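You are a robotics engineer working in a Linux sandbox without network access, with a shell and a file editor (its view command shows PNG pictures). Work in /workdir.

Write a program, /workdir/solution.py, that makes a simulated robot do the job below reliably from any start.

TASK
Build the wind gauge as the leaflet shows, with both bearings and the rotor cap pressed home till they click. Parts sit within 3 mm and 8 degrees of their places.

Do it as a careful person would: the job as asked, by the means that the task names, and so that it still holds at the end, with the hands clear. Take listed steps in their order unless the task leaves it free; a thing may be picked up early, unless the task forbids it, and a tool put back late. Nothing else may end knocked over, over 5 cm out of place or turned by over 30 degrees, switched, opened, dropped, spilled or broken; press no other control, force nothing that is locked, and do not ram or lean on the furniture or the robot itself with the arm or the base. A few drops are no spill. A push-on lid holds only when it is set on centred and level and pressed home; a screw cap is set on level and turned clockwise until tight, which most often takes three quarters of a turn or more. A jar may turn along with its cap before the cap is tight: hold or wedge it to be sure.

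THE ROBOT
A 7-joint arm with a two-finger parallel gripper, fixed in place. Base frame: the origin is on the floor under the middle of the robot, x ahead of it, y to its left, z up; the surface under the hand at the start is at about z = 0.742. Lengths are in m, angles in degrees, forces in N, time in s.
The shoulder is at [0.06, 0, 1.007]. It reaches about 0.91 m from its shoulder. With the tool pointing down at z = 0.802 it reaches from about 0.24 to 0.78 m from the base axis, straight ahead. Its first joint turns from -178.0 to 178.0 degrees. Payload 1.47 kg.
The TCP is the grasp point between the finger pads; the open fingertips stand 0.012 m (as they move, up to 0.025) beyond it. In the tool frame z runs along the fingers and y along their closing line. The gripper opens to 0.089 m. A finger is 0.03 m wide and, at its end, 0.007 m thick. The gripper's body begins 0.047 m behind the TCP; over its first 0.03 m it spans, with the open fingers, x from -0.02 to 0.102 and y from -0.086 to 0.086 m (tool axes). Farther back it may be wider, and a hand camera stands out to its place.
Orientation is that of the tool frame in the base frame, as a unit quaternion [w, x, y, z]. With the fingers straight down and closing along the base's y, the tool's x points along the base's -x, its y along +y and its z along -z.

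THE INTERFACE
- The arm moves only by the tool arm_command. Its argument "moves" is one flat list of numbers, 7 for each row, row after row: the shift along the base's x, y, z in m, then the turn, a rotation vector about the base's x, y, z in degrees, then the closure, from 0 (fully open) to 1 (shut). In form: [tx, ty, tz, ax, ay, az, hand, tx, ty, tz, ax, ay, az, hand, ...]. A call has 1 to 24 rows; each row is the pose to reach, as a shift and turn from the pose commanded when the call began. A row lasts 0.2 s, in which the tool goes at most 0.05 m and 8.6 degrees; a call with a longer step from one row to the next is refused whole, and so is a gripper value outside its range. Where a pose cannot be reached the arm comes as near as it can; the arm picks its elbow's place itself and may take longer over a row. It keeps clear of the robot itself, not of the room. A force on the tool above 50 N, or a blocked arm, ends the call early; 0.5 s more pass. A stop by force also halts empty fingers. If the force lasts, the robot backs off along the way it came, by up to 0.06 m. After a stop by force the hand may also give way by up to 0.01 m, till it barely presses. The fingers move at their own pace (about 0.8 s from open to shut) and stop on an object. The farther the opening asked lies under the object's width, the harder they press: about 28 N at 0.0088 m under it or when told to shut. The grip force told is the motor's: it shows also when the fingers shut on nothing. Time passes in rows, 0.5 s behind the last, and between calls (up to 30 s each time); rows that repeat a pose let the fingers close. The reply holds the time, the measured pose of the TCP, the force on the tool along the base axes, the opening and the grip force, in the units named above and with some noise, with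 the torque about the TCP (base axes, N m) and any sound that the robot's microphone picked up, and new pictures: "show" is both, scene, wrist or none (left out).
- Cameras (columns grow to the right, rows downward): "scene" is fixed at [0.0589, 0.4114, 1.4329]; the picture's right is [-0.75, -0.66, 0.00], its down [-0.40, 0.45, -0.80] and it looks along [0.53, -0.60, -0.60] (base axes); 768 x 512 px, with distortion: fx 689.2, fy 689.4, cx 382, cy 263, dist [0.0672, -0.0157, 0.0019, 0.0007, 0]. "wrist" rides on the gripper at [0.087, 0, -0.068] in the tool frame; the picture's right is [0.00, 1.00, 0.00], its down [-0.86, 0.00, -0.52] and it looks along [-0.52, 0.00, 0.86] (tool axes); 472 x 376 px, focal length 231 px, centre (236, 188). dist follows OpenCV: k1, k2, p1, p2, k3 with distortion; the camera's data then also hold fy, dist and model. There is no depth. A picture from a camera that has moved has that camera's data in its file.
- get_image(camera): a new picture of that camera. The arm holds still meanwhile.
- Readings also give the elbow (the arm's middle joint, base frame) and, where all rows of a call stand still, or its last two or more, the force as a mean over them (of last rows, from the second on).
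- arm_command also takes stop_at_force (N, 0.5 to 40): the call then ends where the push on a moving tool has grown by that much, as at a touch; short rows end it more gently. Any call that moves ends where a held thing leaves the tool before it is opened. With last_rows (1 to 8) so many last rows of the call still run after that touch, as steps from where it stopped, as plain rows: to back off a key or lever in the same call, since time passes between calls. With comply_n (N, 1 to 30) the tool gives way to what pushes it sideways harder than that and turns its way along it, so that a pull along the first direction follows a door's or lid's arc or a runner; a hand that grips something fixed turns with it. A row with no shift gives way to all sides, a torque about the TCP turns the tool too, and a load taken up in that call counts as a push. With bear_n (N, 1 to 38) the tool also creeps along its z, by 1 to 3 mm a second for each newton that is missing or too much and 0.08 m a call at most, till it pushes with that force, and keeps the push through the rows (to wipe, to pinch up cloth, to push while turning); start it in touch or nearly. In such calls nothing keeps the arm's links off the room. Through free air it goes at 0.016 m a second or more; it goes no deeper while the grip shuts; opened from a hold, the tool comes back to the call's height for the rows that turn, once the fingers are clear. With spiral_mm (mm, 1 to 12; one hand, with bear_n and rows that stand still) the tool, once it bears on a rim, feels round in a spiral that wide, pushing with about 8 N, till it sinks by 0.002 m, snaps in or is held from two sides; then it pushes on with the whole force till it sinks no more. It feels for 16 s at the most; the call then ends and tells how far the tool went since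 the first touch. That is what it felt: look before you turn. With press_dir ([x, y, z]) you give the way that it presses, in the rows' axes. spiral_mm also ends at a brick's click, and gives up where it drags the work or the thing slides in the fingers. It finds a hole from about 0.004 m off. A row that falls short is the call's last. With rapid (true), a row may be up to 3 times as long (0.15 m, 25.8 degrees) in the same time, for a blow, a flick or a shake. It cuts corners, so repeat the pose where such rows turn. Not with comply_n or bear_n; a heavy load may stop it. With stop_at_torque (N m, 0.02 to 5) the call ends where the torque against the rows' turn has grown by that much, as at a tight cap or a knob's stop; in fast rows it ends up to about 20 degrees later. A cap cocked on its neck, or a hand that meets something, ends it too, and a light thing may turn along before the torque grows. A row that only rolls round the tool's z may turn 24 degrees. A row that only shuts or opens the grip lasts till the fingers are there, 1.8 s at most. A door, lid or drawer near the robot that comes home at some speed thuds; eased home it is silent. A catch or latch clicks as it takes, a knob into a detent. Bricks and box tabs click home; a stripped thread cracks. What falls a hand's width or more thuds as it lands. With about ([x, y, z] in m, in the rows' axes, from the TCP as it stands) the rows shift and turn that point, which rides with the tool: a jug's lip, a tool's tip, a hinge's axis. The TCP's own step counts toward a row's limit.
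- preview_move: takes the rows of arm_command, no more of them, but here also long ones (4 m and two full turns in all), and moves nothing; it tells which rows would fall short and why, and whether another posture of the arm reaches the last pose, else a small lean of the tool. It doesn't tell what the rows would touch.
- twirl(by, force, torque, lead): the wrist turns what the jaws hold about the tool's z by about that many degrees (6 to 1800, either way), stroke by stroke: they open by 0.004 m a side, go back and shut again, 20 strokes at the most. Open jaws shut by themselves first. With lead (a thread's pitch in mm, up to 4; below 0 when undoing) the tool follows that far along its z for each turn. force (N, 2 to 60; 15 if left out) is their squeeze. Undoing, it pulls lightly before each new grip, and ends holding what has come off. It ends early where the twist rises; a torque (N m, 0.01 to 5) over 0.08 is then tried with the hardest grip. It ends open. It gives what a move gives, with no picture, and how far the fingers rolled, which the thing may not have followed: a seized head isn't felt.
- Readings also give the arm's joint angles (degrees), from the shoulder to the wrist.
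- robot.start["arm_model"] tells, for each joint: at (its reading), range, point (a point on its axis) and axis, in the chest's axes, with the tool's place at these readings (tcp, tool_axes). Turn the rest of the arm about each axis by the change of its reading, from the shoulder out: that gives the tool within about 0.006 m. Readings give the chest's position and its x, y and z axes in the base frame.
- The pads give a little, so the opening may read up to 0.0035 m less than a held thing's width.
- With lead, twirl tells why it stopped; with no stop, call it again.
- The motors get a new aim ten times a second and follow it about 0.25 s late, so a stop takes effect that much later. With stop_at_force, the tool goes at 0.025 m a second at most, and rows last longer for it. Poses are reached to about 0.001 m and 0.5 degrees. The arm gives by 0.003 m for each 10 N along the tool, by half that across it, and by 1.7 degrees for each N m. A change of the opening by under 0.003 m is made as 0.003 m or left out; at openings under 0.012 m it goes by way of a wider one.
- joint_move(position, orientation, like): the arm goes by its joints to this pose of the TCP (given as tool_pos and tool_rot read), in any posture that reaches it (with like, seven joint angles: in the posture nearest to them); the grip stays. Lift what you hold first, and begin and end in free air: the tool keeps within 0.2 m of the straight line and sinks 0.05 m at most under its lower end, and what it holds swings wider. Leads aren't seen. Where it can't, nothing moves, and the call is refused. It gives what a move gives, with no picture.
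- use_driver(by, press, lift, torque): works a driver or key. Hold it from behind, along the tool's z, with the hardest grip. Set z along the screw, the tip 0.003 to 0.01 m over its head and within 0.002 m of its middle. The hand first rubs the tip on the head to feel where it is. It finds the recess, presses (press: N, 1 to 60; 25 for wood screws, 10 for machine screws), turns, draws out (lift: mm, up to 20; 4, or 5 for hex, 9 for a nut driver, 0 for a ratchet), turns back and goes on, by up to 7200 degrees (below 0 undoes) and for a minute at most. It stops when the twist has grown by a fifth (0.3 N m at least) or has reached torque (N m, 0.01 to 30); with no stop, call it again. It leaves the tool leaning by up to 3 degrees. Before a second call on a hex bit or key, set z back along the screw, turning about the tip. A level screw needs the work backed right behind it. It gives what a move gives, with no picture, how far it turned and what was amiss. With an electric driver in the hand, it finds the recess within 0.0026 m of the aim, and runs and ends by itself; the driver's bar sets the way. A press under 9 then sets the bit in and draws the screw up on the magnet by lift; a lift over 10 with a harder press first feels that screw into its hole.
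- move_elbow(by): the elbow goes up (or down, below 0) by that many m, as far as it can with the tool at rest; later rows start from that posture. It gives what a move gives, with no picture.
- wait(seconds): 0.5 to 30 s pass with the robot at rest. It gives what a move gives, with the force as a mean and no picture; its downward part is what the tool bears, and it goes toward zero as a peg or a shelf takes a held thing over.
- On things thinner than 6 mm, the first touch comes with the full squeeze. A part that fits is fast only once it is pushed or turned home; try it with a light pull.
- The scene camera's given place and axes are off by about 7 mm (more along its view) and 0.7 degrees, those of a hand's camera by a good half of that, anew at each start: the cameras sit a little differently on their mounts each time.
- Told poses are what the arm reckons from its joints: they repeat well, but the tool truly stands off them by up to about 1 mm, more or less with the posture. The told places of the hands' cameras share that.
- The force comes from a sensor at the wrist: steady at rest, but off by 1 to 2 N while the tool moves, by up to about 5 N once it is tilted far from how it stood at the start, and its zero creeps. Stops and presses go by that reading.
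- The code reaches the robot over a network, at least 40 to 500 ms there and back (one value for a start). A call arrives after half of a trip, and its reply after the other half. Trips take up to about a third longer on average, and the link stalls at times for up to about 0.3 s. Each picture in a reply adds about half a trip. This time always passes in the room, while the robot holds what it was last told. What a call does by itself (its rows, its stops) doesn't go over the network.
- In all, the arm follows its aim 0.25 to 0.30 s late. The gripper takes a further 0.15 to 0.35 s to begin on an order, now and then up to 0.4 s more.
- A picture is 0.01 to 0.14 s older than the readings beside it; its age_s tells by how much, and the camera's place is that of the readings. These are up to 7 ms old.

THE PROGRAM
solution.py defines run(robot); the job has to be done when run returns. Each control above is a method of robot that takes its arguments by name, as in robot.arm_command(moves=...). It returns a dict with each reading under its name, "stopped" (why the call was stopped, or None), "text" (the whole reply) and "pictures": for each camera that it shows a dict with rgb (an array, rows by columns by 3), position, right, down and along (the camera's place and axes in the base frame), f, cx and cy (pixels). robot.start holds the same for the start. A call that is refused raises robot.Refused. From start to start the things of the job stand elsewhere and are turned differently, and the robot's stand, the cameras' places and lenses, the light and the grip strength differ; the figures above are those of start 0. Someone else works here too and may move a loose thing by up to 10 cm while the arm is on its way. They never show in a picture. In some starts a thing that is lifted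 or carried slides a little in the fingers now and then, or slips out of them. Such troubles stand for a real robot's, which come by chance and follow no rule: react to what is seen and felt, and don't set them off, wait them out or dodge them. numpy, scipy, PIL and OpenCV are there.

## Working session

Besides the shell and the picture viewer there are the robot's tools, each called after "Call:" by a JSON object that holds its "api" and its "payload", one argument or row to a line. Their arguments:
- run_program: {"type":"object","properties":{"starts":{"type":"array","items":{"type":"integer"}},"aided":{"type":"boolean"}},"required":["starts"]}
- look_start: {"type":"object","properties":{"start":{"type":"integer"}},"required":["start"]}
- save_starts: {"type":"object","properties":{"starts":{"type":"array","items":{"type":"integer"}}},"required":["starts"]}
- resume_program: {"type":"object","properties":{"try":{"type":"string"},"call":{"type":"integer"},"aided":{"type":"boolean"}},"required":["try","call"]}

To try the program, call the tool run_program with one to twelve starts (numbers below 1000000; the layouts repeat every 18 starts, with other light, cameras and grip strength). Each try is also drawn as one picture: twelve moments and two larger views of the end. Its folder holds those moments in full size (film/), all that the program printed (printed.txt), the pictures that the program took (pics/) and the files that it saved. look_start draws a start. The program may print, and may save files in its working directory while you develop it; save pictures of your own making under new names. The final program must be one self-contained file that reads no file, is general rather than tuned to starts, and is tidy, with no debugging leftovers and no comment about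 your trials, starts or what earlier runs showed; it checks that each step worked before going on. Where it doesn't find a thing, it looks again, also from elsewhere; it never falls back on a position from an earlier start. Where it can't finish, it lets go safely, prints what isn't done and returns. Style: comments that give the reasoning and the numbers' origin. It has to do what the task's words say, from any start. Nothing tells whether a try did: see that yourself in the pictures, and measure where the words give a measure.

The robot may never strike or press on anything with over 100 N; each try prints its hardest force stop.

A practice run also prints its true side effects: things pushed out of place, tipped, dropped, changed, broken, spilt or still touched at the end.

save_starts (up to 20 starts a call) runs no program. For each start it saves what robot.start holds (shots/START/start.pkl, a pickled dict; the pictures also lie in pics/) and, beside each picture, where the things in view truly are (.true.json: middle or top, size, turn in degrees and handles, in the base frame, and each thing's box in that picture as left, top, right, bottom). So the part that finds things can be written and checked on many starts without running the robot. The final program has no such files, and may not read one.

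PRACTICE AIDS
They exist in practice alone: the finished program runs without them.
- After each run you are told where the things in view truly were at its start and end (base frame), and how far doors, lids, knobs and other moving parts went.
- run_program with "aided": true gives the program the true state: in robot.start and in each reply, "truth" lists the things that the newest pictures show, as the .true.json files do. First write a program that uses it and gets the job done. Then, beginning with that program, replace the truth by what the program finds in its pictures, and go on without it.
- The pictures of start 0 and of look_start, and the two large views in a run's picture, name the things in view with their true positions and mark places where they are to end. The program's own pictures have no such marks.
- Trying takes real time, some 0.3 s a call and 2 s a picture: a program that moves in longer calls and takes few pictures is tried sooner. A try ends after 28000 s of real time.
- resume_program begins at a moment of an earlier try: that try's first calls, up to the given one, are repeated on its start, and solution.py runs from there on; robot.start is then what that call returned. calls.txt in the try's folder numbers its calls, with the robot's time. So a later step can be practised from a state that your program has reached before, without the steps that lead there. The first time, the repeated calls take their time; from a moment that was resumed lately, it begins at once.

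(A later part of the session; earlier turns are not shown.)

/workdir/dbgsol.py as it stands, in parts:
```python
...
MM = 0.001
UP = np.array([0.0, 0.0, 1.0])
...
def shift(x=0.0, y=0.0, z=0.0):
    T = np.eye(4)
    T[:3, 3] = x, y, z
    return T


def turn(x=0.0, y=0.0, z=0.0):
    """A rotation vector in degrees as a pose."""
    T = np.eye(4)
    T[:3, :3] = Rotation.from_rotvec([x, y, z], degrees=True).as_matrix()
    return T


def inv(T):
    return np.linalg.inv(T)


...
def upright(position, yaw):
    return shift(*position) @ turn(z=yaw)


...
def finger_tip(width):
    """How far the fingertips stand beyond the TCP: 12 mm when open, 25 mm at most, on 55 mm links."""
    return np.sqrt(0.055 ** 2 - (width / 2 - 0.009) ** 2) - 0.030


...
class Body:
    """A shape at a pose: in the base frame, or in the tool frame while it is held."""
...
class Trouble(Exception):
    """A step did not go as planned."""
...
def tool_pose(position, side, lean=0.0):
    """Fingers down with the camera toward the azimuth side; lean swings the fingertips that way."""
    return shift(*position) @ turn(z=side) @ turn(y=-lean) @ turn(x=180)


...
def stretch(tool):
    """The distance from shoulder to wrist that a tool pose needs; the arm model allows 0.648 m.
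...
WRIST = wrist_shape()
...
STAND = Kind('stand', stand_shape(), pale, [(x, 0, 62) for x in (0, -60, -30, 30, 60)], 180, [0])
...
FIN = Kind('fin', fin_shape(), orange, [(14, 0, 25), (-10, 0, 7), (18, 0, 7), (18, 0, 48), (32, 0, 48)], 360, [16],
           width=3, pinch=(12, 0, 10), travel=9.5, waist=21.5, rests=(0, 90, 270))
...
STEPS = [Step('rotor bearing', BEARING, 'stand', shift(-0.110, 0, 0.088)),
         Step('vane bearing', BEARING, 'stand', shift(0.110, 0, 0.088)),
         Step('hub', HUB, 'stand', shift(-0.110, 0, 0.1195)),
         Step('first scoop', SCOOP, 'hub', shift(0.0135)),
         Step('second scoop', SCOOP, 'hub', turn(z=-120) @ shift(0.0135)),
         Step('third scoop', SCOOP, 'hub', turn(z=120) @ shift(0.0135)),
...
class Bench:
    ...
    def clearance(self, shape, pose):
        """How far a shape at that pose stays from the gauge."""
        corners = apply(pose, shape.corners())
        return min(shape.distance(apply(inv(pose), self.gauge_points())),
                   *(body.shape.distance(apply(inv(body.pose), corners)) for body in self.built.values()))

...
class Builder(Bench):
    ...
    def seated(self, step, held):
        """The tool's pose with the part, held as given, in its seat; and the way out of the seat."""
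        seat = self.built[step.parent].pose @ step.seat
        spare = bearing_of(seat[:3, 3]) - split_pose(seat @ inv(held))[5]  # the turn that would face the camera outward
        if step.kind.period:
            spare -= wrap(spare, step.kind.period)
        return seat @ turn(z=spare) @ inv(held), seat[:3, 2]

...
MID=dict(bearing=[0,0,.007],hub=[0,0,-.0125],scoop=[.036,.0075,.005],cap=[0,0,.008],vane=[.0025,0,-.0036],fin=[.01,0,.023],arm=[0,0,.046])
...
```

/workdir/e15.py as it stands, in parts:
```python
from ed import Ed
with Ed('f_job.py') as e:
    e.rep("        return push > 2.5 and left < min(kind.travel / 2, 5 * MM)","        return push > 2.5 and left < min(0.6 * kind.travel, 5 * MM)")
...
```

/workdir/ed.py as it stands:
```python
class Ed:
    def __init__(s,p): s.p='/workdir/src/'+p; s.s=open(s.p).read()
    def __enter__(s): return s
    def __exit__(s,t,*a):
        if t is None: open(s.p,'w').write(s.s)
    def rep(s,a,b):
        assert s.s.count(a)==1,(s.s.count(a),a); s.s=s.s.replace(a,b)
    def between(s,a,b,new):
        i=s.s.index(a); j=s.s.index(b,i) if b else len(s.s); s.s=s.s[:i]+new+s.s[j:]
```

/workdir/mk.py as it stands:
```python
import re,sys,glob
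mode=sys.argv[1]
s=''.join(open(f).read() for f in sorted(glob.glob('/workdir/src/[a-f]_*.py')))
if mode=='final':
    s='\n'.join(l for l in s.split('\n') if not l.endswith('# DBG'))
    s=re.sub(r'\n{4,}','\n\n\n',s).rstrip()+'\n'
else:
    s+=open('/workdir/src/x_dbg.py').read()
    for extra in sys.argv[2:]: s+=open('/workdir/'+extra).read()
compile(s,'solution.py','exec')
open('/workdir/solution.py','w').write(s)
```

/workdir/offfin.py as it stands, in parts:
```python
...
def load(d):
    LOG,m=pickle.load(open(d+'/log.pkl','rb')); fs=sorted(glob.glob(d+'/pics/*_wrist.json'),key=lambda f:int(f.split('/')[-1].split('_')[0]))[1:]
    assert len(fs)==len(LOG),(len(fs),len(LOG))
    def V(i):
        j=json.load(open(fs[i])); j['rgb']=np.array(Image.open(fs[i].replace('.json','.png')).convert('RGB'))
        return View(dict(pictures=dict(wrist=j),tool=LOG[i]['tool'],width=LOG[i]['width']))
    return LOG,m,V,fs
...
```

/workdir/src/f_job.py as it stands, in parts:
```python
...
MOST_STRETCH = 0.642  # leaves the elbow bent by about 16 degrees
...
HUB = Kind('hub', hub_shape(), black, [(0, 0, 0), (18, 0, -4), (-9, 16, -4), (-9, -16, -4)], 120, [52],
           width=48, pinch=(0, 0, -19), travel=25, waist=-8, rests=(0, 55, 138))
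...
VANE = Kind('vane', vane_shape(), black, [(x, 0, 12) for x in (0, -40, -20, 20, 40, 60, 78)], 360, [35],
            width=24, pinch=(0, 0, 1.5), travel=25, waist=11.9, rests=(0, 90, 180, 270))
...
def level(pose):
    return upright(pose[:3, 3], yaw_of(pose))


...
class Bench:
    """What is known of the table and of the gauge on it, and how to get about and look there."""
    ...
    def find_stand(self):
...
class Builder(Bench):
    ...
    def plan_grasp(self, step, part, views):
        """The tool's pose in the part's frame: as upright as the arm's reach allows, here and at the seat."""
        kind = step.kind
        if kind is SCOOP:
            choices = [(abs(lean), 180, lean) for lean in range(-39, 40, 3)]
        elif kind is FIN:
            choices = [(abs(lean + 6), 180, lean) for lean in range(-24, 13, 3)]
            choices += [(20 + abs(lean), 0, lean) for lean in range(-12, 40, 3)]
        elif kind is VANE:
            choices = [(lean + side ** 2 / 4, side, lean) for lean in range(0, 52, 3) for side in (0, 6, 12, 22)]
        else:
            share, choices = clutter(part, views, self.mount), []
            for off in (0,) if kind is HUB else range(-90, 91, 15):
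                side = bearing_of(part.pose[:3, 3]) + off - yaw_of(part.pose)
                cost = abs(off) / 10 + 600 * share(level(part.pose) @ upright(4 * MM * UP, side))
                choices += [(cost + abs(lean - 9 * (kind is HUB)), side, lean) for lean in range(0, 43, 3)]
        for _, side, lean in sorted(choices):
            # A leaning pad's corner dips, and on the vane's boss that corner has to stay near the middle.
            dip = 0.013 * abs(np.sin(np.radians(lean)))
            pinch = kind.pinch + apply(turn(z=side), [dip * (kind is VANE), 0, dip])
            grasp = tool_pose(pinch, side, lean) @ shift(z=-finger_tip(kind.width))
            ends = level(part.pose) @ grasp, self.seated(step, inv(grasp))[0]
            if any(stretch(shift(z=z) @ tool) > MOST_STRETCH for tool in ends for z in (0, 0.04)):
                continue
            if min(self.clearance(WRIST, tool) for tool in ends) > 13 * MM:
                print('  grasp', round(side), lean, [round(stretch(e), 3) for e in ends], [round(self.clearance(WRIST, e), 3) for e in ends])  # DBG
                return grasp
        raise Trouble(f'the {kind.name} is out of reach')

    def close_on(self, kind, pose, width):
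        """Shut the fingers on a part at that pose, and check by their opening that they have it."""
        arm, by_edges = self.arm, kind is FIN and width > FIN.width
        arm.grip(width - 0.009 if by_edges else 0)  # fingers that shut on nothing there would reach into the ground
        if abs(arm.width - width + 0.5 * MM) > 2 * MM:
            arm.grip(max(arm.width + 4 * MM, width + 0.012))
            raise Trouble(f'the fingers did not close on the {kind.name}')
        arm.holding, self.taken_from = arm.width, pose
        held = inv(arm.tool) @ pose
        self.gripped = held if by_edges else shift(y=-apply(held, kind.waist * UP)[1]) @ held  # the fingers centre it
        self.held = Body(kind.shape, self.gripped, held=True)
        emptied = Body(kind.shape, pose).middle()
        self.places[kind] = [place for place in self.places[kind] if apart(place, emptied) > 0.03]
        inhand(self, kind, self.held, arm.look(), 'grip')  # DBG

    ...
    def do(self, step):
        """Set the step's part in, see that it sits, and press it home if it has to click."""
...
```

Call:
{"api": "run_program", "payload": {
  "starts": [408,409,410,411,412,413,414,415,416,417,418,419]
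}}

```text
start 408: the program ran to its end; ended at 989 s after 567 calls; force stops 0; side effects: none; picture: runs/065_start408/film.png
truly, at the start (base frame, m): wind gauge arm middle [0.684, 0.004, 0.784], turned -91.0 degrees; rotor hub middle [0.713, 0.373, 0.778], turned -91.0 degrees; wind scoop middle [0.745, 0.282, 0.763], turned -91.0 degrees; wind scoop middle [0.67, 0.283, 0.763], turned -91.0 degrees; wind scoop middle [0.595, 0.284, 0.763], turned -91.0 degrees; wind vane middle [0.687, -0.278, 0.77], turned -78.0 degrees; tail fin middle [0.61, -0.277, 0.778], turned -78.0 degrees; sealed bearing middle [0.538, -0.271, 0.749], turned -78.0 degrees; sealed bearing middle [0.553, -0.344, 0.749], turned -78.0 degrees; rotor cap middle [0.614, 0.375, 0.75], turned -91.0 degrees
truly, at the end (base frame, m): wind gauge arm middle [0.684, 0.004, 0.784], turned -91.0 degrees; rotor hub middle [0.686, 0.114, 0.845], turned -91.0 degrees; wind scoop middle [0.693, 0.064, 0.861], turned -90.0 degrees; wind scoop middle [0.639, 0.133, 0.861], turned 149.0 degrees; wind scoop middle [0.726, 0.145, 0.861], turned 29.0 degrees; wind vane middle [0.682, -0.109, 0.838], turned -90.0 degrees; tail fin middle [0.682, -0.18, 0.88], turned -90.0 degrees; sealed bearing middle [0.682, -0.106, 0.832], turned -73.0 degrees; rotor cap middle [0.686, 0.114, 0.876], turned -161.0 degrees
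All parts of the wind gauge are in place.

start 409: the program ran to its end; ended at 1311 s after 600 calls; force stops 0; side effects: none; picture: runs/065_start409/film.png
truly, at the start (base frame, m): wind gauge arm middle [0.701, 0.07, 0.792], turned -75.0 degrees; rotor hub middle [0.631, 0.434, 0.786], turned -75.0 degrees; wind scoop middle [0.686, 0.354, 0.771], turned -75.0 degrees; wind scoop middle [0.613, 0.335, 0.771], turned -75.0 degrees; wind scoop middle [0.541, 0.316, 0.771], turned -75.0 degrees; wind vane middle [0.8, -0.206, 0.778], turned -82.0 degrees; tail fin middle [0.724, -0.2, 0.786], turned -82.0 degrees; sealed bearing middle [0.652, -0.19, 0.757], turned -82.0 degrees; sealed bearing middle [0.663, -0.264, 0.757], turned -82.0 degrees; rotor cap middle [0.535, 0.409, 0.758], turned -75.0 degrees
truly, at the end (base frame, m): wind gauge arm middle [0.701, 0.07, 0.792], turned -75.0 degrees; rotor hub middle [0.672, 0.176, 0.853], turned -73.0 degrees; wind scoop middle [0.694, 0.13, 0.869], turned -73.0 degrees; wind scoop middle [0.622, 0.18, 0.869], turned 167.0 degrees; wind scoop middle [0.701, 0.218, 0.869], turned 46.0 degrees; wind vane middle [0.729, -0.039, 0.845], turned -75.0 degrees; tail fin middle [0.724, -0.2, 0.786], turned -82.0 degrees; sealed bearing middle [0.728, -0.037, 0.84], turned -63.0 degrees; rotor cap middle [0.672, 0.176, 0.884], turned -145.0 degrees
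rotor bearing: the bearing is not where it was.
fin: the fin is out of reach.
fin: the fin is out of reach.
fin: the fin is out of reach.
fin: the fin is out of reach.
fin: the fin is out of reach.
fin: the fin is out of reach.
fin: the fin is out of reach.
fin: the fin is out of reach.
Stopped: the fin could not be set in.
Not done: fin.

start 410: the program ran to its end; ended at 1323 s after 621 calls; force stops 0; side effects: none; picture: runs/065_start410/film.png
truly, at the start (base frame, m): wind gauge arm middle [0.687, -0.178, 0.779], turned -95.0 degrees; rotor hub middle [0.743, 0.189, 0.772], turned -95.0 degrees; wind scoop middle [0.768, 0.096, 0.758], turned -95.0 degrees; wind scoop middle [0.693, 0.102, 0.758], turned -95.0 degrees; wind scoop middle [0.618, 0.108, 0.758], turned -95.0 degrees; wind vane middle [0.686, -0.503, 0.765], turned -111.0 degrees; tail fin middle [0.623, -0.459, 0.773], turned -112.0 degrees; sealed bearing middle [0.565, -0.415, 0.744], turned -112.0 degrees; sealed bearing middle [0.538, -0.485, 0.744], turned -112.0 degrees; rotor cap middle [0.643, 0.197, 0.745], turned -95.0 degrees
truly, at the end (base frame, m): wind gauge arm middle [0.687, -0.178, 0.779], turned -95.0 degrees; rotor hub middle [0.696, -0.068, 0.839], turned -95.0 degrees; wind scoop middle [0.699, -0.119, 0.856], turned -95.0 degrees; wind scoop middle [0.65, -0.046, 0.856], turned 145.0 degrees; wind scoop middle [0.738, -0.04, 0.856], turned 25.0 degrees; wind vane middle [0.677, -0.289, 0.832], turned -94.0 degrees; tail fin middle [0.672, -0.359, 0.876], turned -94.0 degrees; sealed bearing middle [0.677, -0.287, 0.827], turned -97.0 degrees; rotor cap middle [0.696, -0.068, 0.871], turned 179.0 degrees
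All parts of the wind gauge are in place.

start 411: the program ran to its end; ended at 1220 s after 657 calls; force stops 0; side effects: none; picture: runs/065_start411/film.png
truly, at the start (base frame, m): wind gauge arm middle [0.681, -0.121, 0.782], turned -93.0 degrees; rotor hub middle [0.726, 0.247, 0.775], turned -93.0 degrees; wind scoop middle [0.753, 0.155, 0.761], turned -93.0 degrees; wind scoop middle [0.678, 0.159, 0.761], turned -93.0 degrees; wind scoop middle [0.603, 0.163, 0.761], turned -93.0 degrees; wind vane middle [0.698, -0.402, 0.768], turned -88.0 degrees; tail fin middle [0.623, -0.387, 0.775], turned -88.0 degrees; sealed bearing middle [0.552, -0.369, 0.747], turned -88.0 degrees; sealed bearing middle [0.554, -0.444, 0.747], turned -88.0 degrees; rotor cap middle [0.626, 0.253, 0.748], turned -93.0 degrees; vane parts tray middle [0.628, -0.407, 0.753], turned -88.0 degrees
truly, at the end (base frame, m): wind gauge arm middle [0.681, -0.121, 0.782], turned -93.0 degrees; rotor hub middle [0.687, -0.011, 0.842], turned -93.0 degrees; wind scoop middle [0.692, -0.062, 0.859], turned -93.0 degrees; wind scoop middle [0.641, 0.009, 0.859], turned 147.0 degrees; wind scoop middle [0.728, 0.018, 0.859], turned 27.0 degrees; wind vane middle [0.674, -0.233, 0.835], turned -93.0 degrees; tail fin middle [0.67, -0.302, 0.879], turned -93.0 degrees; sealed bearing middle [0.675, -0.231, 0.83], turned -87.0 degrees; rotor cap middle [0.687, -0.011, 0.873], turned 179.0 degrees
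rotor bearing: the part slipped out of the fingers.
All parts of the wind gauge are in place.

start 412: the program ran to its end; ended at 1058 s after 538 calls; force stops 0; side effects: none; picture: runs/065_start412/film.png
truly, at the start (base frame, m): wind gauge arm middle [0.661, 0.148, 0.795], turned -81.0 degrees; rotor hub middle [0.626, 0.517, 0.788], turned -81.0 degrees; wind scoop middle [0.673, 0.433, 0.774], turned -81.0 degrees; wind scoop middle [0.599, 0.421, 0.774], turned -81.0 degrees; wind scoop middle [0.525, 0.409, 0.774], turned -81.0 degrees; wind vane middle [0.758, -0.146, 0.78], turned -76.0 degrees; tail fin middle [0.682, -0.148, 0.788], turned -76.0 degrees; sealed bearing middle [0.609, -0.145, 0.76], turned -76.0 degrees; sealed bearing middle [0.627, -0.218, 0.76], turned -76.0 degrees; rotor cap middle [0.527, 0.501, 0.761], turned -81.0 degrees; rotor parts tray middle [0.588, 0.44, 0.766], turned -81.0 degrees
truly, at the end (base frame, m): wind gauge arm middle [0.661, 0.148, 0.795], turned -81.0 degrees; rotor hub middle [0.643, 0.256, 0.855], turned -80.0 degrees; wind scoop middle [0.659, 0.209, 0.872], turned -80.0 degrees; wind scoop middle [0.594, 0.267, 0.872], turned 160.0 degrees; wind scoop middle [0.677, 0.294, 0.872], turned 40.0 degrees; wind vane middle [0.678, 0.037, 0.848], turned -80.0 degrees; tail fin middle [0.69, -0.031, 0.892], turned -80.0 degrees; sealed bearing middle [0.678, 0.039, 0.843], turned -57.0 degrees; sealed bearing middle [0.643, 0.257, 0.843], turned -31.0 degrees; rotor cap middle [0.643, 0.256, 0.886], turned -149.0 degrees
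All parts of the wind gauge are in place.

start 413: the program ran to its end; ended at 1042 s after 542 calls; force stops 0; side effects: none; picture: runs/065_start413/film.png
truly, at the start (base frame, m): wind gauge arm middle [0.656, -0.186, 0.796], turned -104.0 degrees; rotor hub middle [0.768, 0.167, 0.789], turned -104.0 degrees; wind scoop middle [0.778, 0.071, 0.775], turned -104.0 degrees; wind scoop middle [0.706, 0.089, 0.775], turned -104.0 degrees; wind scoop middle [0.633, 0.107, 0.775], turned -104.0 degrees; wind vane middle [0.618, -0.497, 0.781], turned -98.0 degrees; tail fin middle [0.547, -0.469, 0.789], turned -99.0 degrees; sealed bearing middle [0.481, -0.439, 0.761], turned -99.0 degrees; sealed bearing middle [0.469, -0.513, 0.761], turned -99.0 degrees; rotor cap middle [0.671, 0.191, 0.762], turned -104.0 degrees
truly, at the end (base frame, m): wind gauge arm middle [0.656, -0.186, 0.796], turned -104.0 degrees; rotor hub middle [0.682, -0.08, 0.856], turned -104.0 degrees; wind scoop middle [0.678, -0.13, 0.873], turned -104.0 degrees; wind scoop middle [0.641, -0.05, 0.873], turned 136.0 degrees; wind scoop middle [0.728, -0.059, 0.873], turned 16.0 degrees; wind vane middle [0.63, -0.296, 0.849], turned -103.0 degrees; tail fin middle [0.613, -0.364, 0.892], turned -104.0 degrees; sealed bearing middle [0.63, -0.293, 0.844], turned -89.0 degrees; rotor cap middle [0.682, -0.08, 0.887], turned -175.0 degrees
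All parts of the wind gauge are in place.

start 414: the program ran to its end; ended at 1041 s after 539 calls; force stops 0; side effects: none; picture: runs/065_start414/film.png
truly, at the start (base frame, m): wind gauge arm middle [0.643, -0.187, 0.793], turned -95.0 degrees; rotor hub middle [0.701, 0.179, 0.787], turned -95.0 degrees; wind scoop middle [0.726, 0.086, 0.772], turned -95.0 degrees; wind scoop middle [0.651, 0.093, 0.772], turned -95.0 degrees; wind scoop middle [0.576, 0.099, 0.772], turned -95.0 degrees; wind vane middle [0.629, -0.489, 0.779], turned -91.0 degrees; tail fin middle [0.554, -0.471, 0.787], turned -91.0 degrees; sealed bearing middle [0.485, -0.449, 0.758], turned -91.0 degrees; sealed bearing middle [0.484, -0.524, 0.758], turned -91.0 degrees; rotor cap middle [0.602, 0.188, 0.759], turned -95.0 degrees
truly, at the end (base frame, m): wind gauge arm middle [0.643, -0.187, 0.793], turned -95.0 degrees; rotor hub middle [0.653, -0.077, 0.854], turned -95.0 degrees; wind scoop middle [0.656, -0.128, 0.87], turned -95.0 degrees; wind scoop middle [0.607, -0.055, 0.87], turned 145.0 degrees; wind scoop middle [0.695, -0.05, 0.87], turned 25.0 degrees; wind vane middle [0.633, -0.299, 0.846], turned -94.0 degrees; tail fin middle [0.627, -0.368, 0.89], turned -95.0 degrees; sealed bearing middle [0.633, -0.296, 0.841], turned -97.0 degrees; rotor cap middle [0.653, -0.077, 0.885], turned -179.0 degrees
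All parts of the wind gauge are in place.

start 415: the program ran to its end; ended at 961 s after 546 calls; force stops 0; side effects: none; picture: runs/065_start415/film.png
truly, at the start (base frame, m): wind gauge arm middle [0.649, -0.178, 0.792], turned -98.0 degrees; rotor hub middle [0.723, 0.185, 0.785], turned -98.0 degrees; wind scoop middle [0.743, 0.091, 0.771], turned -98.0 degrees; wind scoop middle [0.669, 0.101, 0.771], turned -98.0 degrees; wind scoop middle [0.595, 0.111, 0.771], turned -98.0 degrees; wind vane middle [0.633, -0.457, 0.778], turned -90.0 degrees; tail fin middle [0.558, -0.439, 0.785], turned -91.0 degrees; sealed bearing middle [0.488, -0.418, 0.757], turned -91.0 degrees; sealed bearing middle [0.487, -0.493, 0.757], turned -91.0 degrees; rotor cap middle [0.624, 0.198, 0.758], turned -98.0 degrees
truly, at the end (base frame, m): wind gauge arm middle [0.649, -0.178, 0.792], turned -98.0 degrees; rotor hub middle [0.664, -0.07, 0.852], turned -97.0 degrees; wind scoop middle [0.619, -0.045, 0.869], turned 143.0 degrees; wind scoop middle [0.665, -0.12, 0.869], turned -97.0 degrees; wind scoop middle [0.706, -0.043, 0.869], turned 23.0 degrees; wind vane middle [0.634, -0.29, 0.845], turned -98.0 degrees; tail fin middle [0.624, -0.358, 0.889], turned -99.0 degrees; sealed bearing middle [0.635, -0.287, 0.84], turned -87.0 degrees; rotor cap middle [0.664, -0.07, 0.883], turned -171.0 degrees
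All parts of the wind gauge are in place.

start 416: the program ran to its end; ended at 1280 s after 710 calls; force stops 0; side effects: none; picture: runs/065_start416/film.png
truly, at the start (base frame, m): wind gauge arm middle [0.648, -0.085, 0.783], turned -92.0 degrees; rotor hub middle [0.685, 0.284, 0.776], turned -92.0 degrees; wind scoop middle [0.715, 0.192, 0.762], turned -92.0 degrees; wind scoop middle [0.64, 0.195, 0.762], turned -92.0 degrees; wind scoop middle [0.565, 0.197, 0.762], turned -92.0 degrees; wind vane middle [0.683, -0.423, 0.769], turned -98.0 degrees; tail fin middle [0.611, -0.396, 0.777], turned -98.0 degrees; sealed bearing middle [0.544, -0.367, 0.748], turned -98.0 degrees; sealed bearing middle [0.534, -0.441, 0.748], turned -98.0 degrees; rotor cap middle [0.585, 0.288, 0.749], turned -92.0 degrees
truly, at the end (base frame, m): wind gauge arm middle [0.648, -0.085, 0.783], turned -92.0 degrees; rotor hub middle [0.652, 0.025, 0.843], turned -92.0 degrees; wind scoop middle [0.657, -0.025, 0.86], turned -92.0 degrees; wind scoop middle [0.605, 0.045, 0.86], turned 148.0 degrees; wind scoop middle [0.692, 0.055, 0.86], turned 28.0 degrees; wind vane middle [0.644, -0.197, 0.836], turned -92.0 degrees; tail fin middle [0.642, -0.266, 0.88], turned -92.0 degrees; sealed bearing middle [0.644, -0.195, 0.831], turned 100.0 degrees; rotor cap middle [0.652, 0.025, 0.875], turned -165.0 degrees
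vane bearing: the part slipped out of the fingers.
Picking up the bearing: the part slipped out of the fingers.
All parts of the wind gauge are in place.

start 417: the program ran to its end; ended at 1928 s after 957 calls; force stops 0; side effects: none; picture: runs/065_start417/film.png
truly, at the start (base frame, m): wind gauge arm middle [0.656, -0.17, 0.79], turned -92.0 degrees; rotor hub middle [0.691, 0.199, 0.783], turned -92.0 degrees; wind scoop middle [0.721, 0.107, 0.769], turned -92.0 degrees; wind scoop middle [0.646, 0.109, 0.769], turned -92.0 degrees; wind scoop middle [0.571, 0.111, 0.769], turned -92.0 degrees; wind vane middle [0.681, -0.471, 0.776], turned -96.0 degrees; tail fin middle [0.608, -0.446, 0.783], turned -96.0 degrees; sealed bearing middle [0.541, -0.418, 0.755], turned -96.0 degrees; sealed bearing middle [0.533, -0.493, 0.755], turned -96.0 degrees; rotor cap middle [0.591, 0.202, 0.756], turned -92.0 degrees; rotor parts tray middle [0.639, 0.13, 0.761], turned -92.0 degrees
truly, at the end (base frame, m): wind gauge arm middle [0.656, -0.17, 0.79], turned -92.0 degrees; rotor hub middle [0.659, -0.06, 0.85], turned -92.0 degrees; wind scoop middle [0.665, -0.11, 0.867], turned -91.0 degrees; wind scoop middle [0.612, -0.04, 0.867], turned 148.0 degrees; wind scoop middle [0.699, -0.03, 0.867], turned 28.0 degrees; wind vane middle [0.652, -0.283, 0.843], turned -91.0 degrees; tail fin middle [0.651, -0.353, 0.886], turned -91.0 degrees; sealed bearing middle [0.652, -0.28, 0.838], turned -75.0 degrees; rotor cap middle [0.659, -0.06, 0.881], turned -180.0 degrees
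vane bearing: the part slipped out of the fingers.
vane bearing: the part slipped out of the fingers.
Picking up the bearing: the part slipped out of the fingers.
All parts of the wind gauge are in place.

start 418: the program ran to its end; ended at 1164 s after 528 calls; force stops 0; side effects: none; picture: runs/065_start418/film.png
truly, at the start (base frame, m): wind gauge arm middle [0.682, -0.003, 0.79], turned -88.0 degrees; rotor hub middle [0.695, 0.368, 0.784], turned -88.0 degrees; wind scoop middle [0.73, 0.278, 0.769], turned -88.0 degrees; wind scoop middle [0.655, 0.276, 0.769], turned -88.0 degrees; wind scoop middle [0.58, 0.273, 0.769], turned -88.0 degrees; wind vane middle [0.725, -0.288, 0.776], turned -91.0 degrees; tail fin middle [0.651, -0.269, 0.784], turned -91.0 degrees; sealed bearing middle [0.581, -0.248, 0.755], turned -91.0 degrees; sealed bearing middle [0.58, -0.323, 0.755], turned -91.0 degrees; rotor cap middle [0.595, 0.365, 0.756], turned -88.0 degrees; rotor parts tray middle [0.647, 0.297, 0.761], turned -88.0 degrees
truly, at the end (base frame, m): wind gauge arm middle [0.682, -0.003, 0.79], turned -88.0 degrees; rotor hub middle [0.678, 0.107, 0.851], turned -88.0 degrees; wind scoop middle [0.687, 0.057, 0.868], turned -88.0 degrees; wind scoop middle [0.63, 0.124, 0.868], turned 152.0 degrees; wind scoop middle [0.717, 0.14, 0.868], turned 32.0 degrees; wind vane middle [0.685, -0.115, 0.844], turned -88.0 degrees; tail fin middle [0.687, -0.185, 0.887], turned -89.0 degrees; sealed bearing middle [0.685, -0.112, 0.838], turned -76.0 degrees; rotor cap middle [0.678, 0.107, 0.882], turned -157.0 degrees
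All parts of the wind gauge are in place.

start 419: the program ran to its end; ended at 1693 s after 762 calls; force stops 0; side effects: none; picture: runs/065_start419/film.png
truly, at the start (base frame, m): wind gauge arm middle [0.709, -0.061, 0.783], turned -87.0 degrees; rotor hub middle [0.714, 0.31, 0.776], turned -87.0 degrees; wind scoop middle [0.751, 0.221, 0.762], turned -87.0 degrees; wind scoop middle [0.676, 0.217, 0.762], turned -87.0 degrees; wind scoop middle [0.601, 0.213, 0.762], turned -87.0 degrees; wind vane middle [0.746, -0.347, 0.769], turned -93.0 degrees; tail fin middle [0.673, -0.326, 0.776], turned -93.0 degrees; sealed bearing middle [0.604, -0.302, 0.748], turned -93.0 degrees; sealed bearing middle [0.6, -0.377, 0.748], turned -93.0 degrees; rotor cap middle [0.614, 0.304, 0.749], turned -87.0 degrees; vane parts tray middle [0.676, -0.346, 0.754], turned -93.0 degrees
truly, at the end (base frame, m): wind gauge arm middle [0.709, -0.061, 0.783], turned -87.0 degrees; rotor hub middle [0.703, 0.049, 0.843], turned -87.0 degrees; wind scoop middle [0.713, -0.001, 0.86], turned -87.0 degrees; wind scoop middle [0.655, 0.065, 0.86], turned 153.0 degrees; wind scoop middle [0.741, 0.082, 0.86], turned 33.0 degrees; wind vane middle [0.715, -0.173, 0.836], turned -86.0 degrees; tail fin middle [0.719, -0.243, 0.88], turned -86.0 degrees; sealed bearing middle [0.715, -0.171, 0.831], turned -78.0 degrees; rotor cap middle [0.703, 0.049, 0.874], turned -171.0 degrees
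vane: the part slipped out of the fingers.
Picking up the vane: something is in the way of the fingers.
All parts of the wind gauge are in place.
```

```bash
cd /workdir && python3 mk.py debug && cp solution.py dbgsol.py && python3 mk.py final && grep -n "def wrist_shape" -A10 src/*.py | cut -c1-170; cat > off409.py <<'EOF'
from dbgsol import *
def mk(st):
    b=Builder.__new__(Builder); b.table=st[2]/1000-0.046; b.built={'stand':Body(STAND.shape,upright([st[0]/1000,st[1]/1000,b.table],st[3]))}
    for s in STEPS[:-1]: b.built[s.name]=Body(s.kind.shape,b.built[s.parent].pose@s.seat)
    return b
for z in (792,777):
    b=mk((701,70,z,-75)); step=STEPS[-1]; kind=FIN
    pose=upright([.724,-.2,z/1000-.006],-82)@shift(-.01,0,-.023)
    for side,leans in ((180,range(-30,1,3)),(0,range(6,43,3))):
        for lean in leans:
            dip = 0.013 * abs(np.sin(np.radians(lean)))
            grasp = tool_pose(kind.pinch+dip*UP, side, lean) @ shift(z=-finger_tip(kind.width))
            ends = pose @ grasp, b.seated(step, inv(grasp))[0]
            print(z,side,lean,[round(max(stretch(shift(z=h)@e) for h in (0,.04)),3) for e in ends],[round(b.clearance(WRIST,e),3) for e in ends])
EOF
python3 off409.py; grep -h -A6 '== fin' runs/055_start373/printed.txt runs/058_start391/printed.txt | grep grasp
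```

```text
src/c_vision.py:19:def wrist_shape():
src/c_vision.py-20-    """The palm, the wrist, the camera on its stalk and the block opposite it, in the tool frame."""
src/c_vision.py-21-    shape = Shape().cone([0, 0, -105], [0, 0, -300], 40, 50).cone([30, 0, -125], [92, 0, -85], 8, 8)
src/c_vision.py-22-    shape.solid(np.vstack([rectangle(-20, 20, 45, -47), rectangle(-30, 30, 48, -110)]))
src/c_vision.py-23-    return shape.box(75, 116, 16, -104, -59).box(-56, -30, 22, -130, -88)
src/c_vision.py-24-
src/c_vision.py-25-
src/c_vision.py-26-class View:
src/c_vision.py-27-    """A picture of the hand camera, with the told poses of camera and tool."""
src/c_vision.py-28-
src/c_vision.py-29-    def __init__(self, reply):
792 180 -30 [0.575, 0.596] [-0.005, 0.027]
792 180 -27 [0.578, 0.6] [-0.005, 0.034]
792 180 -24 [0.582, 0.605] [-0.003, 0.041]
792 180 -21 [0.586, 0.609] [0.0, 0.046]
792 180 -18 [0.591, 0.614] [0.003, 0.049]
792 180 -15 [0.596, 0.619] [0.007, 0.052]
792 180 -12 [0.601, 0.625] [0.008, 0.054]
792 180 -9 [0.606, 0.63] [0.009, 0.056]
792 180 -6 [0.611, 0.636] [0.01, 0.058]
792 180 -3 [0.617, 0.641] [0.01, 0.06]
792 180 0 [0.623, 0.647] [0.011, 0.062]
792 0 6 [0.611, 0.636] [0.013, 0.073]
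792 0 9 [0.606, 0.63] [0.01, 0.07]
792 0 12 [0.601, 0.625] [0.01, 0.067]
792 0 15 [0.596, 0.619] [0.009, 0.064]
792 0 18 [0.591, 0.614] [0.008, 0.061]
792 0 21 [0.586, 0.609] [0.008, 0.059]
792 0 24 [0.582, 0.605] [0.007, 0.056]
792 0 27 [0.578, 0.6] [0.005, 0.054]
792 0 30 [0.575, 0.596] [-0.001, 0.052]
792 0 33 [0.572, 0.592] [-0.007, 0.05]
792 0 36 [0.569, 0.588] [-0.013, 0.048]
792 0 39 [0.566, 0.584] [-0.015, 0.046]
792 0 42 [0.565, 0.58] [-0.015, 0.044]
777 180 -30 [0.574, 0.592] [-0.005, 0.027]
777 180 -27 [0.577, 0.597] [-0.005, 0.034]
777 180 -24 [0.581, 0.601] [-0.003, 0.041]
777 180 -21 [0.585, 0.606] [0.0, 0.046]
777 180 -18 [0.589, 0.611] [0.003, 0.049]
777 180 -15 [0.594, 0.616] [0.007, 0.052]
777 180 -12 [0.599, 0.621] [0.008, 0.054]
777 180 -9 [0.604, 0.626] [0.009, 0.056]
777 180 -6 [0.61, 0.632] [0.01, 0.058]
777 180 -3 [0.616, 0.637] [0.01, 0.06]
777 180 0 [0.621, 0.643] [0.011, 0.062]
777 0 6 [0.61, 0.632] [0.013, 0.073]
777 0 9 [0.604, 0.626] [0.01, 0.07]
777 0 12 [0.599, 0.621] [0.01, 0.067]
777 0 15 [0.594, 0.616] [0.009, 0.064]
777 0 18 [0.589, 0.611] [0.008, 0.061]
777 0 21 [0.585, 0.606] [0.008, 0.059]
777 0 24 [0.581, 0.601] [0.007, 0.056]
777 0 27 [0.577, 0.597] [0.005, 0.054]
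777 0 30 [0.574, 0.592] [-0.001, 0.052]
777 0 33 [0.571, 0.588] [-0.007, 0.05]
777 0 36 [0.569, 0.585] [-0.013, 0.048]
777 0 39 [0.567, 0.581] [-0.015, 0.046]
777 0 42 [0.566, 0.578] [-0.015, 0.044]
  grasp 0 3 [0.611, 0.628] [0.016, 0.076]
  grasp 0 3 [0.613, 0.631] [0.017, 0.076]
```

```bash
cd /workdir && cat > e16.py <<'EOF'
from ed import Ed
with Ed('f_job.py') as e:
    e.rep('''        for _, side, lean in sorted(choices):
            # A leaning pad's corner dips''','''        best, most_room = None, 6 * MM
        for _, side, lean in sorted(choices):
            # A leaning pad's corner dips''')
    e.between('''            if min(self.clearance(WRIST, tool) for tool in ends) > 13 * MM:''','''
    def close_on(''','''            room = min(self.clearance(WRIST, tool) for tool in ends)
            if room > most_room:
                best, most_room = grasp, room
                self.planned = (round(side), lean, round(room * 1000))  # DBG
            if room > 13 * MM:  # that is ample; failing it, the roomiest grasp has to do
                break
        if best is None:
            raise Trouble(f'the {kind.name} is out of reach or too near the gauge')
        print('  grasp', self.planned)  # DBG
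        return best
''')
EOF
PYTHONPATH=. python3 e16.py && python3 mk.py debug && cp solution.py dbgsol.py && python3 mk.py final && cat > margins.py <<'EOF'
import dbgsol,sys,io,contextlib
from dbgsol import *
dbgsol.clutter=lambda *a:(lambda *b:0)
# stand | hub | scoops | vane | fin | bearings | cap, as x y (mm), with the stand's z and the two trays' turns
L={0:"643 -187 785 -95 -91;701 179;726 86;651 93;576 99;629 -489;554 -471;485 -449;484 -524;602 188",
1:"649 -178 787 -98 -91;723 185;743 91;669 101;595 111;633 -456;558 -438;488 -418;488 -493;624 199",
2:"648 -85 795 -92 -98;685 284;715 192;640 195;565 197;683 -423;611 -396;544 -367;534 -441;585 288",
3:"656 -170 777 -92 -96;691 199;721 107;646 109;571 111;681 -471;608 -446;541 -418;533 -493;591 202",
4:"682 -3 785 -88 -91;695 368;730 278;655 276;580 273;725 -288;651 -269;581 -248;580 -323;595 365",
5:"709 -61 777 -87 -93;714 310;751 221;676 217;601 213;746 -347;673 -326;604 -302;600 -377;614 304",
6:"666 -8 787 -89 -97;686 362;720 272;645 271;570 270;703 -345;631 -319;564 -290;555 -364;586 361",
7:"653 -196 782 -93 -104;697 173;725 80;650 84;575 88;682 -529;614 -494;551 -458;532 -531;597 178",
8:"692 28 793 -82 -85;663 398;708 312;634 302;560 291;775 -247;699 -237;628 -224;635 -299;564 383",
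9:"636 -283 791 -99 -101;721 78;738 -17;664 -5;590 7;618 -568;548 -537;484 -504;469 -577;622 94",
10:"658 -46 786 -98 -107;733 317;753 222;679 233;604 243;661 -369;594 -331;533 -292;512 -364;634 331",
11:"649 -116 788 -94 -90;696 252;723 159;648 164;574 168;670 -396;595 -379;525 -359;525 -434;597 258",
12:"684 4 784 -91 -78;713 373;745 282;670 283;595 284;687 -278;610 -277;538 -271;553 -344;614 375",
13:"701 70 792 -75 -82;631 434;686 354;613 335;541 316;800 -206;724 -200;652 -190;663 -264;535 409",
14:"687 -178 779 -95 -112;743 189;768 96;693 102;618 108;686 -503;623 -459;565 -415;538 -485;643 197",
15:"681 -121 782 -93 -88;726 247;753 155;678 159;603 163;698 -402;623 -387;552 -369;554 -444;626 253",
16:"661 148 795 -81 -76;626 517;673 433;599 421;525 409;758 -146;682 -148;609 -145;627 -218;527 501",
17:"656 -186 796 -104 -99;768 167;778 71;706 89;633 107;618 -497;547 -469;481 -439;469 -513;671 191"}
rng=np.random.default_rng(0); U=lambda a:rng.uniform(-a,a)
for n in map(int,sys.argv[1:]):
    a=[[float(x) for x in p.split()] for p in L[n].split(';')]; st=a[0]
    br=sorted(a[7:9],key=lambda p:-np.hypot(*p))
    src=[(br[0],-35,st[4]),(br[1],-35,st[4]),(a[1],-6.5,st[3]),(a[2],-21,st[3]),(a[3],-21,st[3]),(a[4],-21,st[3]),(a[9],-34,st[3]),(a[5],-14,st[4]),(a[6],-6.5,st[4])]
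    R=[[] for _ in STEPS]
    for z in (776,797,776,797,786,776,797,786):
        b=Builder.__new__(Builder); b.mount=None; b.table=z/1000-0.046; b.built={'stand':Body(STAND.shape,upright([(st[0]+U(2))/1000,(st[1]+U(2))/1000,b.table],st[3]+U(.5)))}
        for k,(s,(p,dz,yaw)) in enumerate(zip(STEPS,src)):
            pose=upright(np.array([p[0]+U(2),p[1]+U(2),z+dz])/1000,yaw+U(2))@shift(*-np.array(MID[s.kind.name]))
            try:
                with contextlib.redirect_stdout(io.StringIO()): b.plan_grasp(s,Body(s.kind.shape,pose),[])
                R[k].append(b.planned)
            except Trouble: R[k].append(None)
            wob=turn(z=U(6))@turn(U(1.5),U(1.5)) if s.kind is HUB else turn(z=U(4))@turn(U(2.5),U(2.5)) if s.kind is VANE else np.eye(4)
            b.built[s.name]=Body(s.kind.shape,b.built[s.parent].pose@s.seat@wob)
    print(n,' | '.join(f"{s.kind.name[:3]} {'NONE%d '%r.count(None) if None in r else ''}{min([x[1] for x in r if x],default=0)}..{max([x[1] for x in r if x],default=0)} r{min([x[2] for x in r if x],default=0)}" for s,r in zip(STEPS,R)),flush=True)
EOF
(timeout 500 python3 margins.py 0 1 2 3 4 5 6 7 8 > o1.txt 2>&1 & timeout 500 python3 margins.py 9 10 11 12 13 14 15 16 17 > o2.txt 2>&1; wait); cat o1.txt o2.txt
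```

```text
0 bea 0..0 r74 | bea 0..0 r74 | hub 9..9 r66 | sco 0..0 r56 | sco 0..0 r50 | sco 0..0 r50 | cap 0..0 r58 | van 12..15 r68 | fin -6..-6 r40
1 bea 0..0 r74 | bea 0..0 r74 | hub 9..9 r66 | sco 0..0 r56 | sco 0..0 r50 | sco 0..0 r50 | cap 0..0 r58 | van 6..9 r71 | fin -6..-6 r31
2 bea 0..0 r74 | bea 0..0 r74 | hub 9..9 r66 | sco 0..0 r56 | sco 0..0 r50 | sco 0..0 r50 | cap 0..0 r58 | van 24..27 r55 | fin 6..9 r13
3 bea 0..0 r74 | bea 0..0 r74 | hub 9..9 r66 | sco 0..0 r56 | sco 0..0 r50 | sco 0..0 r50 | cap 0..0 r58 | van 33..39 r35 | fin -6..6 r14
4 bea 0..0 r74 | bea 0..0 r74 | hub 9..9 r66 | sco 6..9 r60 | sco 0..0 r50 | sco 0..0 r50 | cap 0..0 r58 | van 6..9 r71 | fin -6..12 r13
5 bea 0..0 r74 | bea 0..0 r74 | hub 9..9 r66 | sco 6..9 r60 | sco 0..0 r50 | sco 0..0 r50 | cap 0..0 r58 | van 30..39 r28 | fin -6..15 r9
6 bea 0..0 r74 | bea 0..0 r74 | hub 9..9 r66 | sco 0..3 r56 | sco 0..0 r50 | sco 0..0 r50 | cap 0..0 r58 | van 9..15 r68 | fin 3..9 r13
7 bea 0..0 r74 | bea 0..0 r74 | hub 9..9 r66 | sco 0..0 r56 | sco 0..0 r50 | sco 0..0 r50 | cap 0..0 r58 | van 36..51 r14 | fin 15..18 r19
8 bea 0..0 r74 | bea 0..0 r74 | hub 9..9 r66 | sco 3..6 r58 | sco 0..0 r50 | sco 0..0 r50 | cap 0..0 r58 | van 27..33 r42 | fin 0..0 r16
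9 bea 0..0 r74 | bea 0..0 r74 | hub 9..9 r66 | sco 0..0 r56 | sco 0..0 r50 | sco 0..0 r50 | cap 0..0 r58 | van 39..45 r21 | fin -9..15 r13
10 bea 0..0 r74 | bea 0..0 r74 | hub 9..9 r66 | sco 9..9 r61 | sco 0..0 r50 | sco 0..0 r50 | cap 0..0 r59 | van 0..0 r74 | fin 0..12 r14
11 bea 0..0 r74 | bea 0..0 r74 | hub 9..9 r66 | sco 0..0 r56 | sco 0..0 r50 | sco 0..0 r50 | cap 0..0 r58 | van 6..9 r71 | fin -9..-6 r13
12 bea 0..0 r74 | bea 0..0 r74 | hub 9..9 r66 | sco 15..18 r63 | sco 0..0 r50 | sco 0..0 r50 | cap 0..0 r58 | van 0..0 r74 | fin -6..-6 r39
13 bea 0..0 r74 | bea 0..0 r74 | hub 9..9 r66 | sco 3..6 r58 | sco 0..0 r50 | sco 0..0 r50 | cap 0..0 r58 | van 30..36 r36 | fin -9..12 r9
14 bea 0..0 r74 | bea 0..0 r74 | hub 9..9 r66 | sco 0..3 r56 | sco 0..0 r50 | sco 0..0 r50 | cap 0..0 r58 | van 39..42 r29 | fin 9..15 r15
15 bea 0..0 r74 | bea 0..0 r74 | hub 9..9 r66 | sco 0..0 r56 | sco 0..0 r50 | sco 0..0 r50 | cap 0..0 r58 | van 15..21 r60 | fin -6..-6 r21
16 bea 0..0 r74 | bea 0..0 r74 | hub 12..12 r65 | sco 18..21 r58 | sco 0..0 r50 | sco 0..0 r50 | cap 0..0 r59 | van 0..3 r74 | fin -6..12 r13
17 bea 0..0 r74 | bea 0..0 r74 | hub 9..9 r66 | sco 3..6 r58 | sco 0..0 r50 | sco 0..0 r50 | cap 0..0 r58 | van 15..18 r65 | fin -6..-6 r18
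```

```bash
cd /workdir && cat > tight1.py <<'EOF'

_pg=Builder.plan_grasp; _cl=Bench.clearance
def pg(self,step,part,views):
    if step.kind is not FIN: return _pg(self,step,part,views)
    # the tightest grasp that the fallback could ever accept
    out=[]
    for lean in range(0,40,3):
        grasp=tool_pose(FIN.pinch+0.013*abs(np.sin(np.radians(lean)))*UP,0,lean)@shift(z=-finger_tip(FIN.width))
        ends=level(part.pose)@grasp,self.seated(step,inv(grasp))[0]
        room=min(self.clearance(WRIST,t) for t in ends)
        if all(stretch(shift(z=z)@t)<MOST_STRETCH for t in ends for z in (0,.04)) and room>7.5*MM: out.append((room,lean,grasp))
    room,lean,grasp=min(out,key=lambda o:o[0]); print('## tight',round(room*1000,1),lean); return grasp
Builder.plan_grasp=pg
STEPS[:]=[STEPS[0],STEPS[1],STEPS[7],STEPS[8]]
def build(self):
    self.find_stand()
    for step in STEPS:
        print('==',step.name,self.arm.reply['clock']); self.do(step); self.done.append(step)
Builder.build=build
EOF
python3 mk.py debug tight1.py
```

```text
(no output)
```

Call:
{"api": "run_program", "payload": {
  "starts": [409,401],
  "aided": true
}}

```text
start 409: the program ran to its end; ended at 479 s after 274 calls; force stops 0; side effects: none; picture: runs/066_start409/film.png
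truly, at the start (base frame, m): wind gauge arm middle [0.701, 0.07, 0.792], turned -75.0 degrees; rotor hub middle [0.631, 0.434, 0.786], turned -75.0 degrees; wind scoop middle [0.686, 0.354, 0.771], turned -75.0 degrees; wind scoop middle [0.613, 0.335, 0.771], turned -75.0 degrees; wind scoop middle [0.541, 0.316, 0.771], turned -75.0 degrees; wind vane middle [0.8, -0.206, 0.778], turned -82.0 degrees; tail fin middle [0.724, -0.2, 0.786], turned -82.0 degrees; sealed bearing middle [0.652, -0.19, 0.757], turned -82.0 degrees; sealed bearing middle [0.663, -0.264, 0.757], turned -82.0 degrees; rotor cap middle [0.535, 0.409, 0.758], turned -75.0 degrees
truly, at the end (base frame, m): wind gauge arm middle [0.701, 0.07, 0.792], turned -75.0 degrees; rotor hub middle [0.631, 0.434, 0.786], turned -75.0 degrees; wind scoop middle [0.686, 0.354, 0.771], turned -75.0 degrees; wind scoop middle [0.613, 0.335, 0.771], turned -75.0 degrees; wind scoop middle [0.541, 0.316, 0.771], turned -75.0 degrees; wind vane middle [0.729, -0.039, 0.846], turned -75.0 degrees; tail fin middle [0.749, -0.108, 0.887], turned -75.0 degrees; sealed bearing middle [0.728, -0.037, 0.84], turned -67.0 degrees; sealed bearing middle [0.673, 0.176, 0.84], turned -41.0 degrees; rotor cap middle [0.535, 0.409, 0.758], turned -75.0 degrees
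                                                                                                                                                                                                                                                                                                                                                                                                                                                                                                                                                                                                                                                                                                                                                                                                                                                                                                                                                                                                                                                                                                                                                                                                                                                                                                                                                                                                                                                                                                                                                                                                                                                                                                                                                                                                                                                                                                                                                                                                                                                                                                                                                                                                                                                                                                                                                                                                                                                                                                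                                                                                                  .

start 401: the program ran to its end; ended at 631 s after 291 calls; force stops 0; side effects: none; picture: runs/066_start401/film.png
truly, at the start (base frame, m): wind gauge arm middle [0.709, -0.061, 0.777], turned -87.0 degrees; rotor hub middle [0.714, 0.31, 0.771], turned -87.0 degrees; wind scoop middle [0.751, 0.221, 0.756], turned -87.0 degrees; wind scoop middle [0.676, 0.217, 0.756], turned -87.0 degrees; wind scoop middle [0.601, 0.213, 0.756], turned -87.0 degrees; wind vane middle [0.746, -0.347, 0.763], turned -93.0 degrees; tail fin middle [0.673, -0.326, 0.771], turned -93.0 degrees; sealed bearing middle [0.604, -0.302, 0.742], turned -93.0 degrees; sealed bearing middle [0.6, -0.377, 0.742], turned -93.0 degrees; rotor cap middle [0.614, 0.304, 0.743], turned -87.0 degrees
truly, at the end (base frame, m): wind gauge arm middle [0.709, -0.061, 0.777], turned -87.0 degrees; rotor hub middle [0.714, 0.31, 0.771], turned -87.0 degrees; wind scoop middle [0.751, 0.221, 0.756], turned -87.0 degrees; wind scoop middle [0.676, 0.217, 0.756], turned -87.0 degrees; wind scoop middle [0.601, 0.213, 0.756], turned -87.0 degrees; wind vane middle [0.715, -0.174, 0.831], turned -87.0 degrees; tail fin middle [0.719, -0.245, 0.872], turned -87.0 degrees; sealed bearing middle [0.715, -0.171, 0.825], turned -79.0 degrees; sealed bearing middle [0.703, 0.049, 0.825], turned -54.0 degrees; rotor cap middle [0.614, 0.304, 0.743], turned -87.0 degrees
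                                                                                                                                                                                                                                                                                                                                                                                                                                                                                                                                                                                                                                                                                                                                                                                                                                                                                                                                                                                                                                                                                                                                                                                                                                                                                                                                                                                                                                                                                                                                                                                                                                                                                                                                                                                                                                                                                                                                                                                                                                                                                                                                                                                                                                                                                                                                                                                                                                                                                                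                                                                                                  .
```

```bash
cd /workdir && python3 mk.py final; for d in runs/066_*; do echo $d; sed -n '/== fin/,$p' $d/printed.txt | cut -c1-200 | head -16; python3 - $d <<'EOF'
import pickle,sys
L,_=pickle.load(open(sys.argv[1]+'/log.pkl','rb'))
print([(round(l['clock']),t['yaw'],t['tilt']) for l in L[-13:] for t in l['truth'] or [] if t['name']=='wind vane'])
EOF
done
```

```text
runs/066_start401
== fin 492.5
  places [0.86, 0.26, 0.24, 0.23]
  found [0.78, 0.26, 0.18, 0.13, 0.12]  T tilt 0 err [0.2 1.  0.3] -0.2
## tight 10.4 21
  near 0.92  T tilt 0 err [-0.1  1.   0.3] 0.3
  near 0.94  T tilt 0 err [-0.   1.   0.3] -0.1
  T tilt 0 err [0.3 1.  0.3] -0.1
   stand 0.91 0 [-0.5  0.1]   vane 0.87 1 [-0.7 -0.5]   best [-0.   0.3  0. ] [ 0.1 -0.   0.2] 0.88  T tilt 4 err [-0.6  1.3  0.1] -0.3
   stand 0.91 0 [-0.7  0.1]   vane 0.87 1 [-0.1  0. ]   best [ 0.  -0.2  0. ] [-0.1 -0.  -0.2] 0.88  T tilt 3 err [-0.1  0.9 -0.1] -0.2
   stand 0.91 0 [-0.7  0.1]   vane 0.88 1 [-0.  0.]   best [-0. -0.  0.] [ 0.  -0.  -0.1] 0.87  T tilt 3 err [-0.4  1.3  0.8] -0.2
  in  . . . . . . . . . . . . [-0.8  0.8 -3.1]F[ 0.  -0.   1.9] [-0.7  0.7 -3.2]F[-0.2 -0.3  3.7]
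   stand 0.73 2 [-0.1  0.1]   vane 0.79 2 [ 0.  -0.1]   best [ 0.2  0.3 -0.1] [-0.   0.9 -0. ] 0.86  result [-0.3 -0.1 -0.2][-0.8  0.   0. ] 0.84  T tilt 3 err [-0.5 -0.   0.9] -0.2
All parts of the wind gauge are in place.
DONE 631.0
.
.
[(437, -87.0, 2), (482, -87.0, 0), (489, -87.0, 0), (523, -87.0, 0), (526, -87.0, 0), (543, -87.0, 0), (550, -87.0, 0), (554, -87.0, 0), (563, -87.0, 0), (566, -87.0, 0), (568, -87.0, 0), (620, -87.0, 3), (625, -87.0, 3)]
runs/066_start409
== fin 354.7
  places [0.84, 0.45, 0.28, 0.24]
  found [0.8, 0.22, 0.19, 0.14, 0.11]  T tilt 0 err [-0.5  0.8 -0.4] 0.3
## tight 7.9 21
  near 0.97  T tilt 0 err [-0.2  0.8 -0.5] 0.4
  near 0.97  T tilt 0 err [-0.5  0.8 -0.5] 0.1
  T tilt 0 err [ 0.8  0.5 -0.5] 0.1
   stand 0.77 0 [-1. -0.]   vane 0.74 1 [ 0.8 -0.2]   best [-0.   0.1 -0. ] [-0.1  0.   0.5] 0.9  T tilt 2 err [ 0.1  0.1 -0.3] -0.6
   stand 0.77 1 [-1. -0.]   vane 0.74 1 [ 0.6 -0.2]   best [-0.  -0.1 -0. ] [ 0.1  0.  -0.5] 0.98  T tilt 2 err [-0.3  1.2 -0.7] 0.5
   stand 0.76 0 [-0.2 -0.1]   vane 0.73 1 [ 0.1 -0. ]   best [-0. -0. -0.] [ 0.   0.  -0.1] 0.96  T tilt 3 err [ 0.1  0.9 -0.6] 0.3
  in  . . . . . . . . . . . [ 0.7  0.3 -3. ]F[ 0.  -0.7  1.4] [ 0.7 -0.1 -3.4]F[ 0.1 -1.2  3. ] [ 0.8 -0.3 -3.6]F[-0.4 -0.9  3.5]
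   stand 0.65 2 [1.  0.1]   vane 0.71 2 [-1.6  0.2]   best [-0.3  0.2 -0.1] [-0.   0.2 -0.6] 0.84  result [-0.3 -0.2 -0.2][-0.2  0.1 -0.6] 0.86  T tilt 3 err [-0.8  0.8 -0.1] -0.2
All parts of the wind gauge are in place.
DONE 478.8
.
.
[(305, -75.0, 1), (346, -75.0, 0), (351, -75.0, 0), (382, -75.0, 0), (385, -75.0, 0), (400, -75.0, 0), (406, -75.0, 0), (412, -75.0, 0), (420, -75.0, 0), (422, -75.0, 0), (425, -75.0, 0), (470, -75.0, 3), (473, -75.0, 3)]
```

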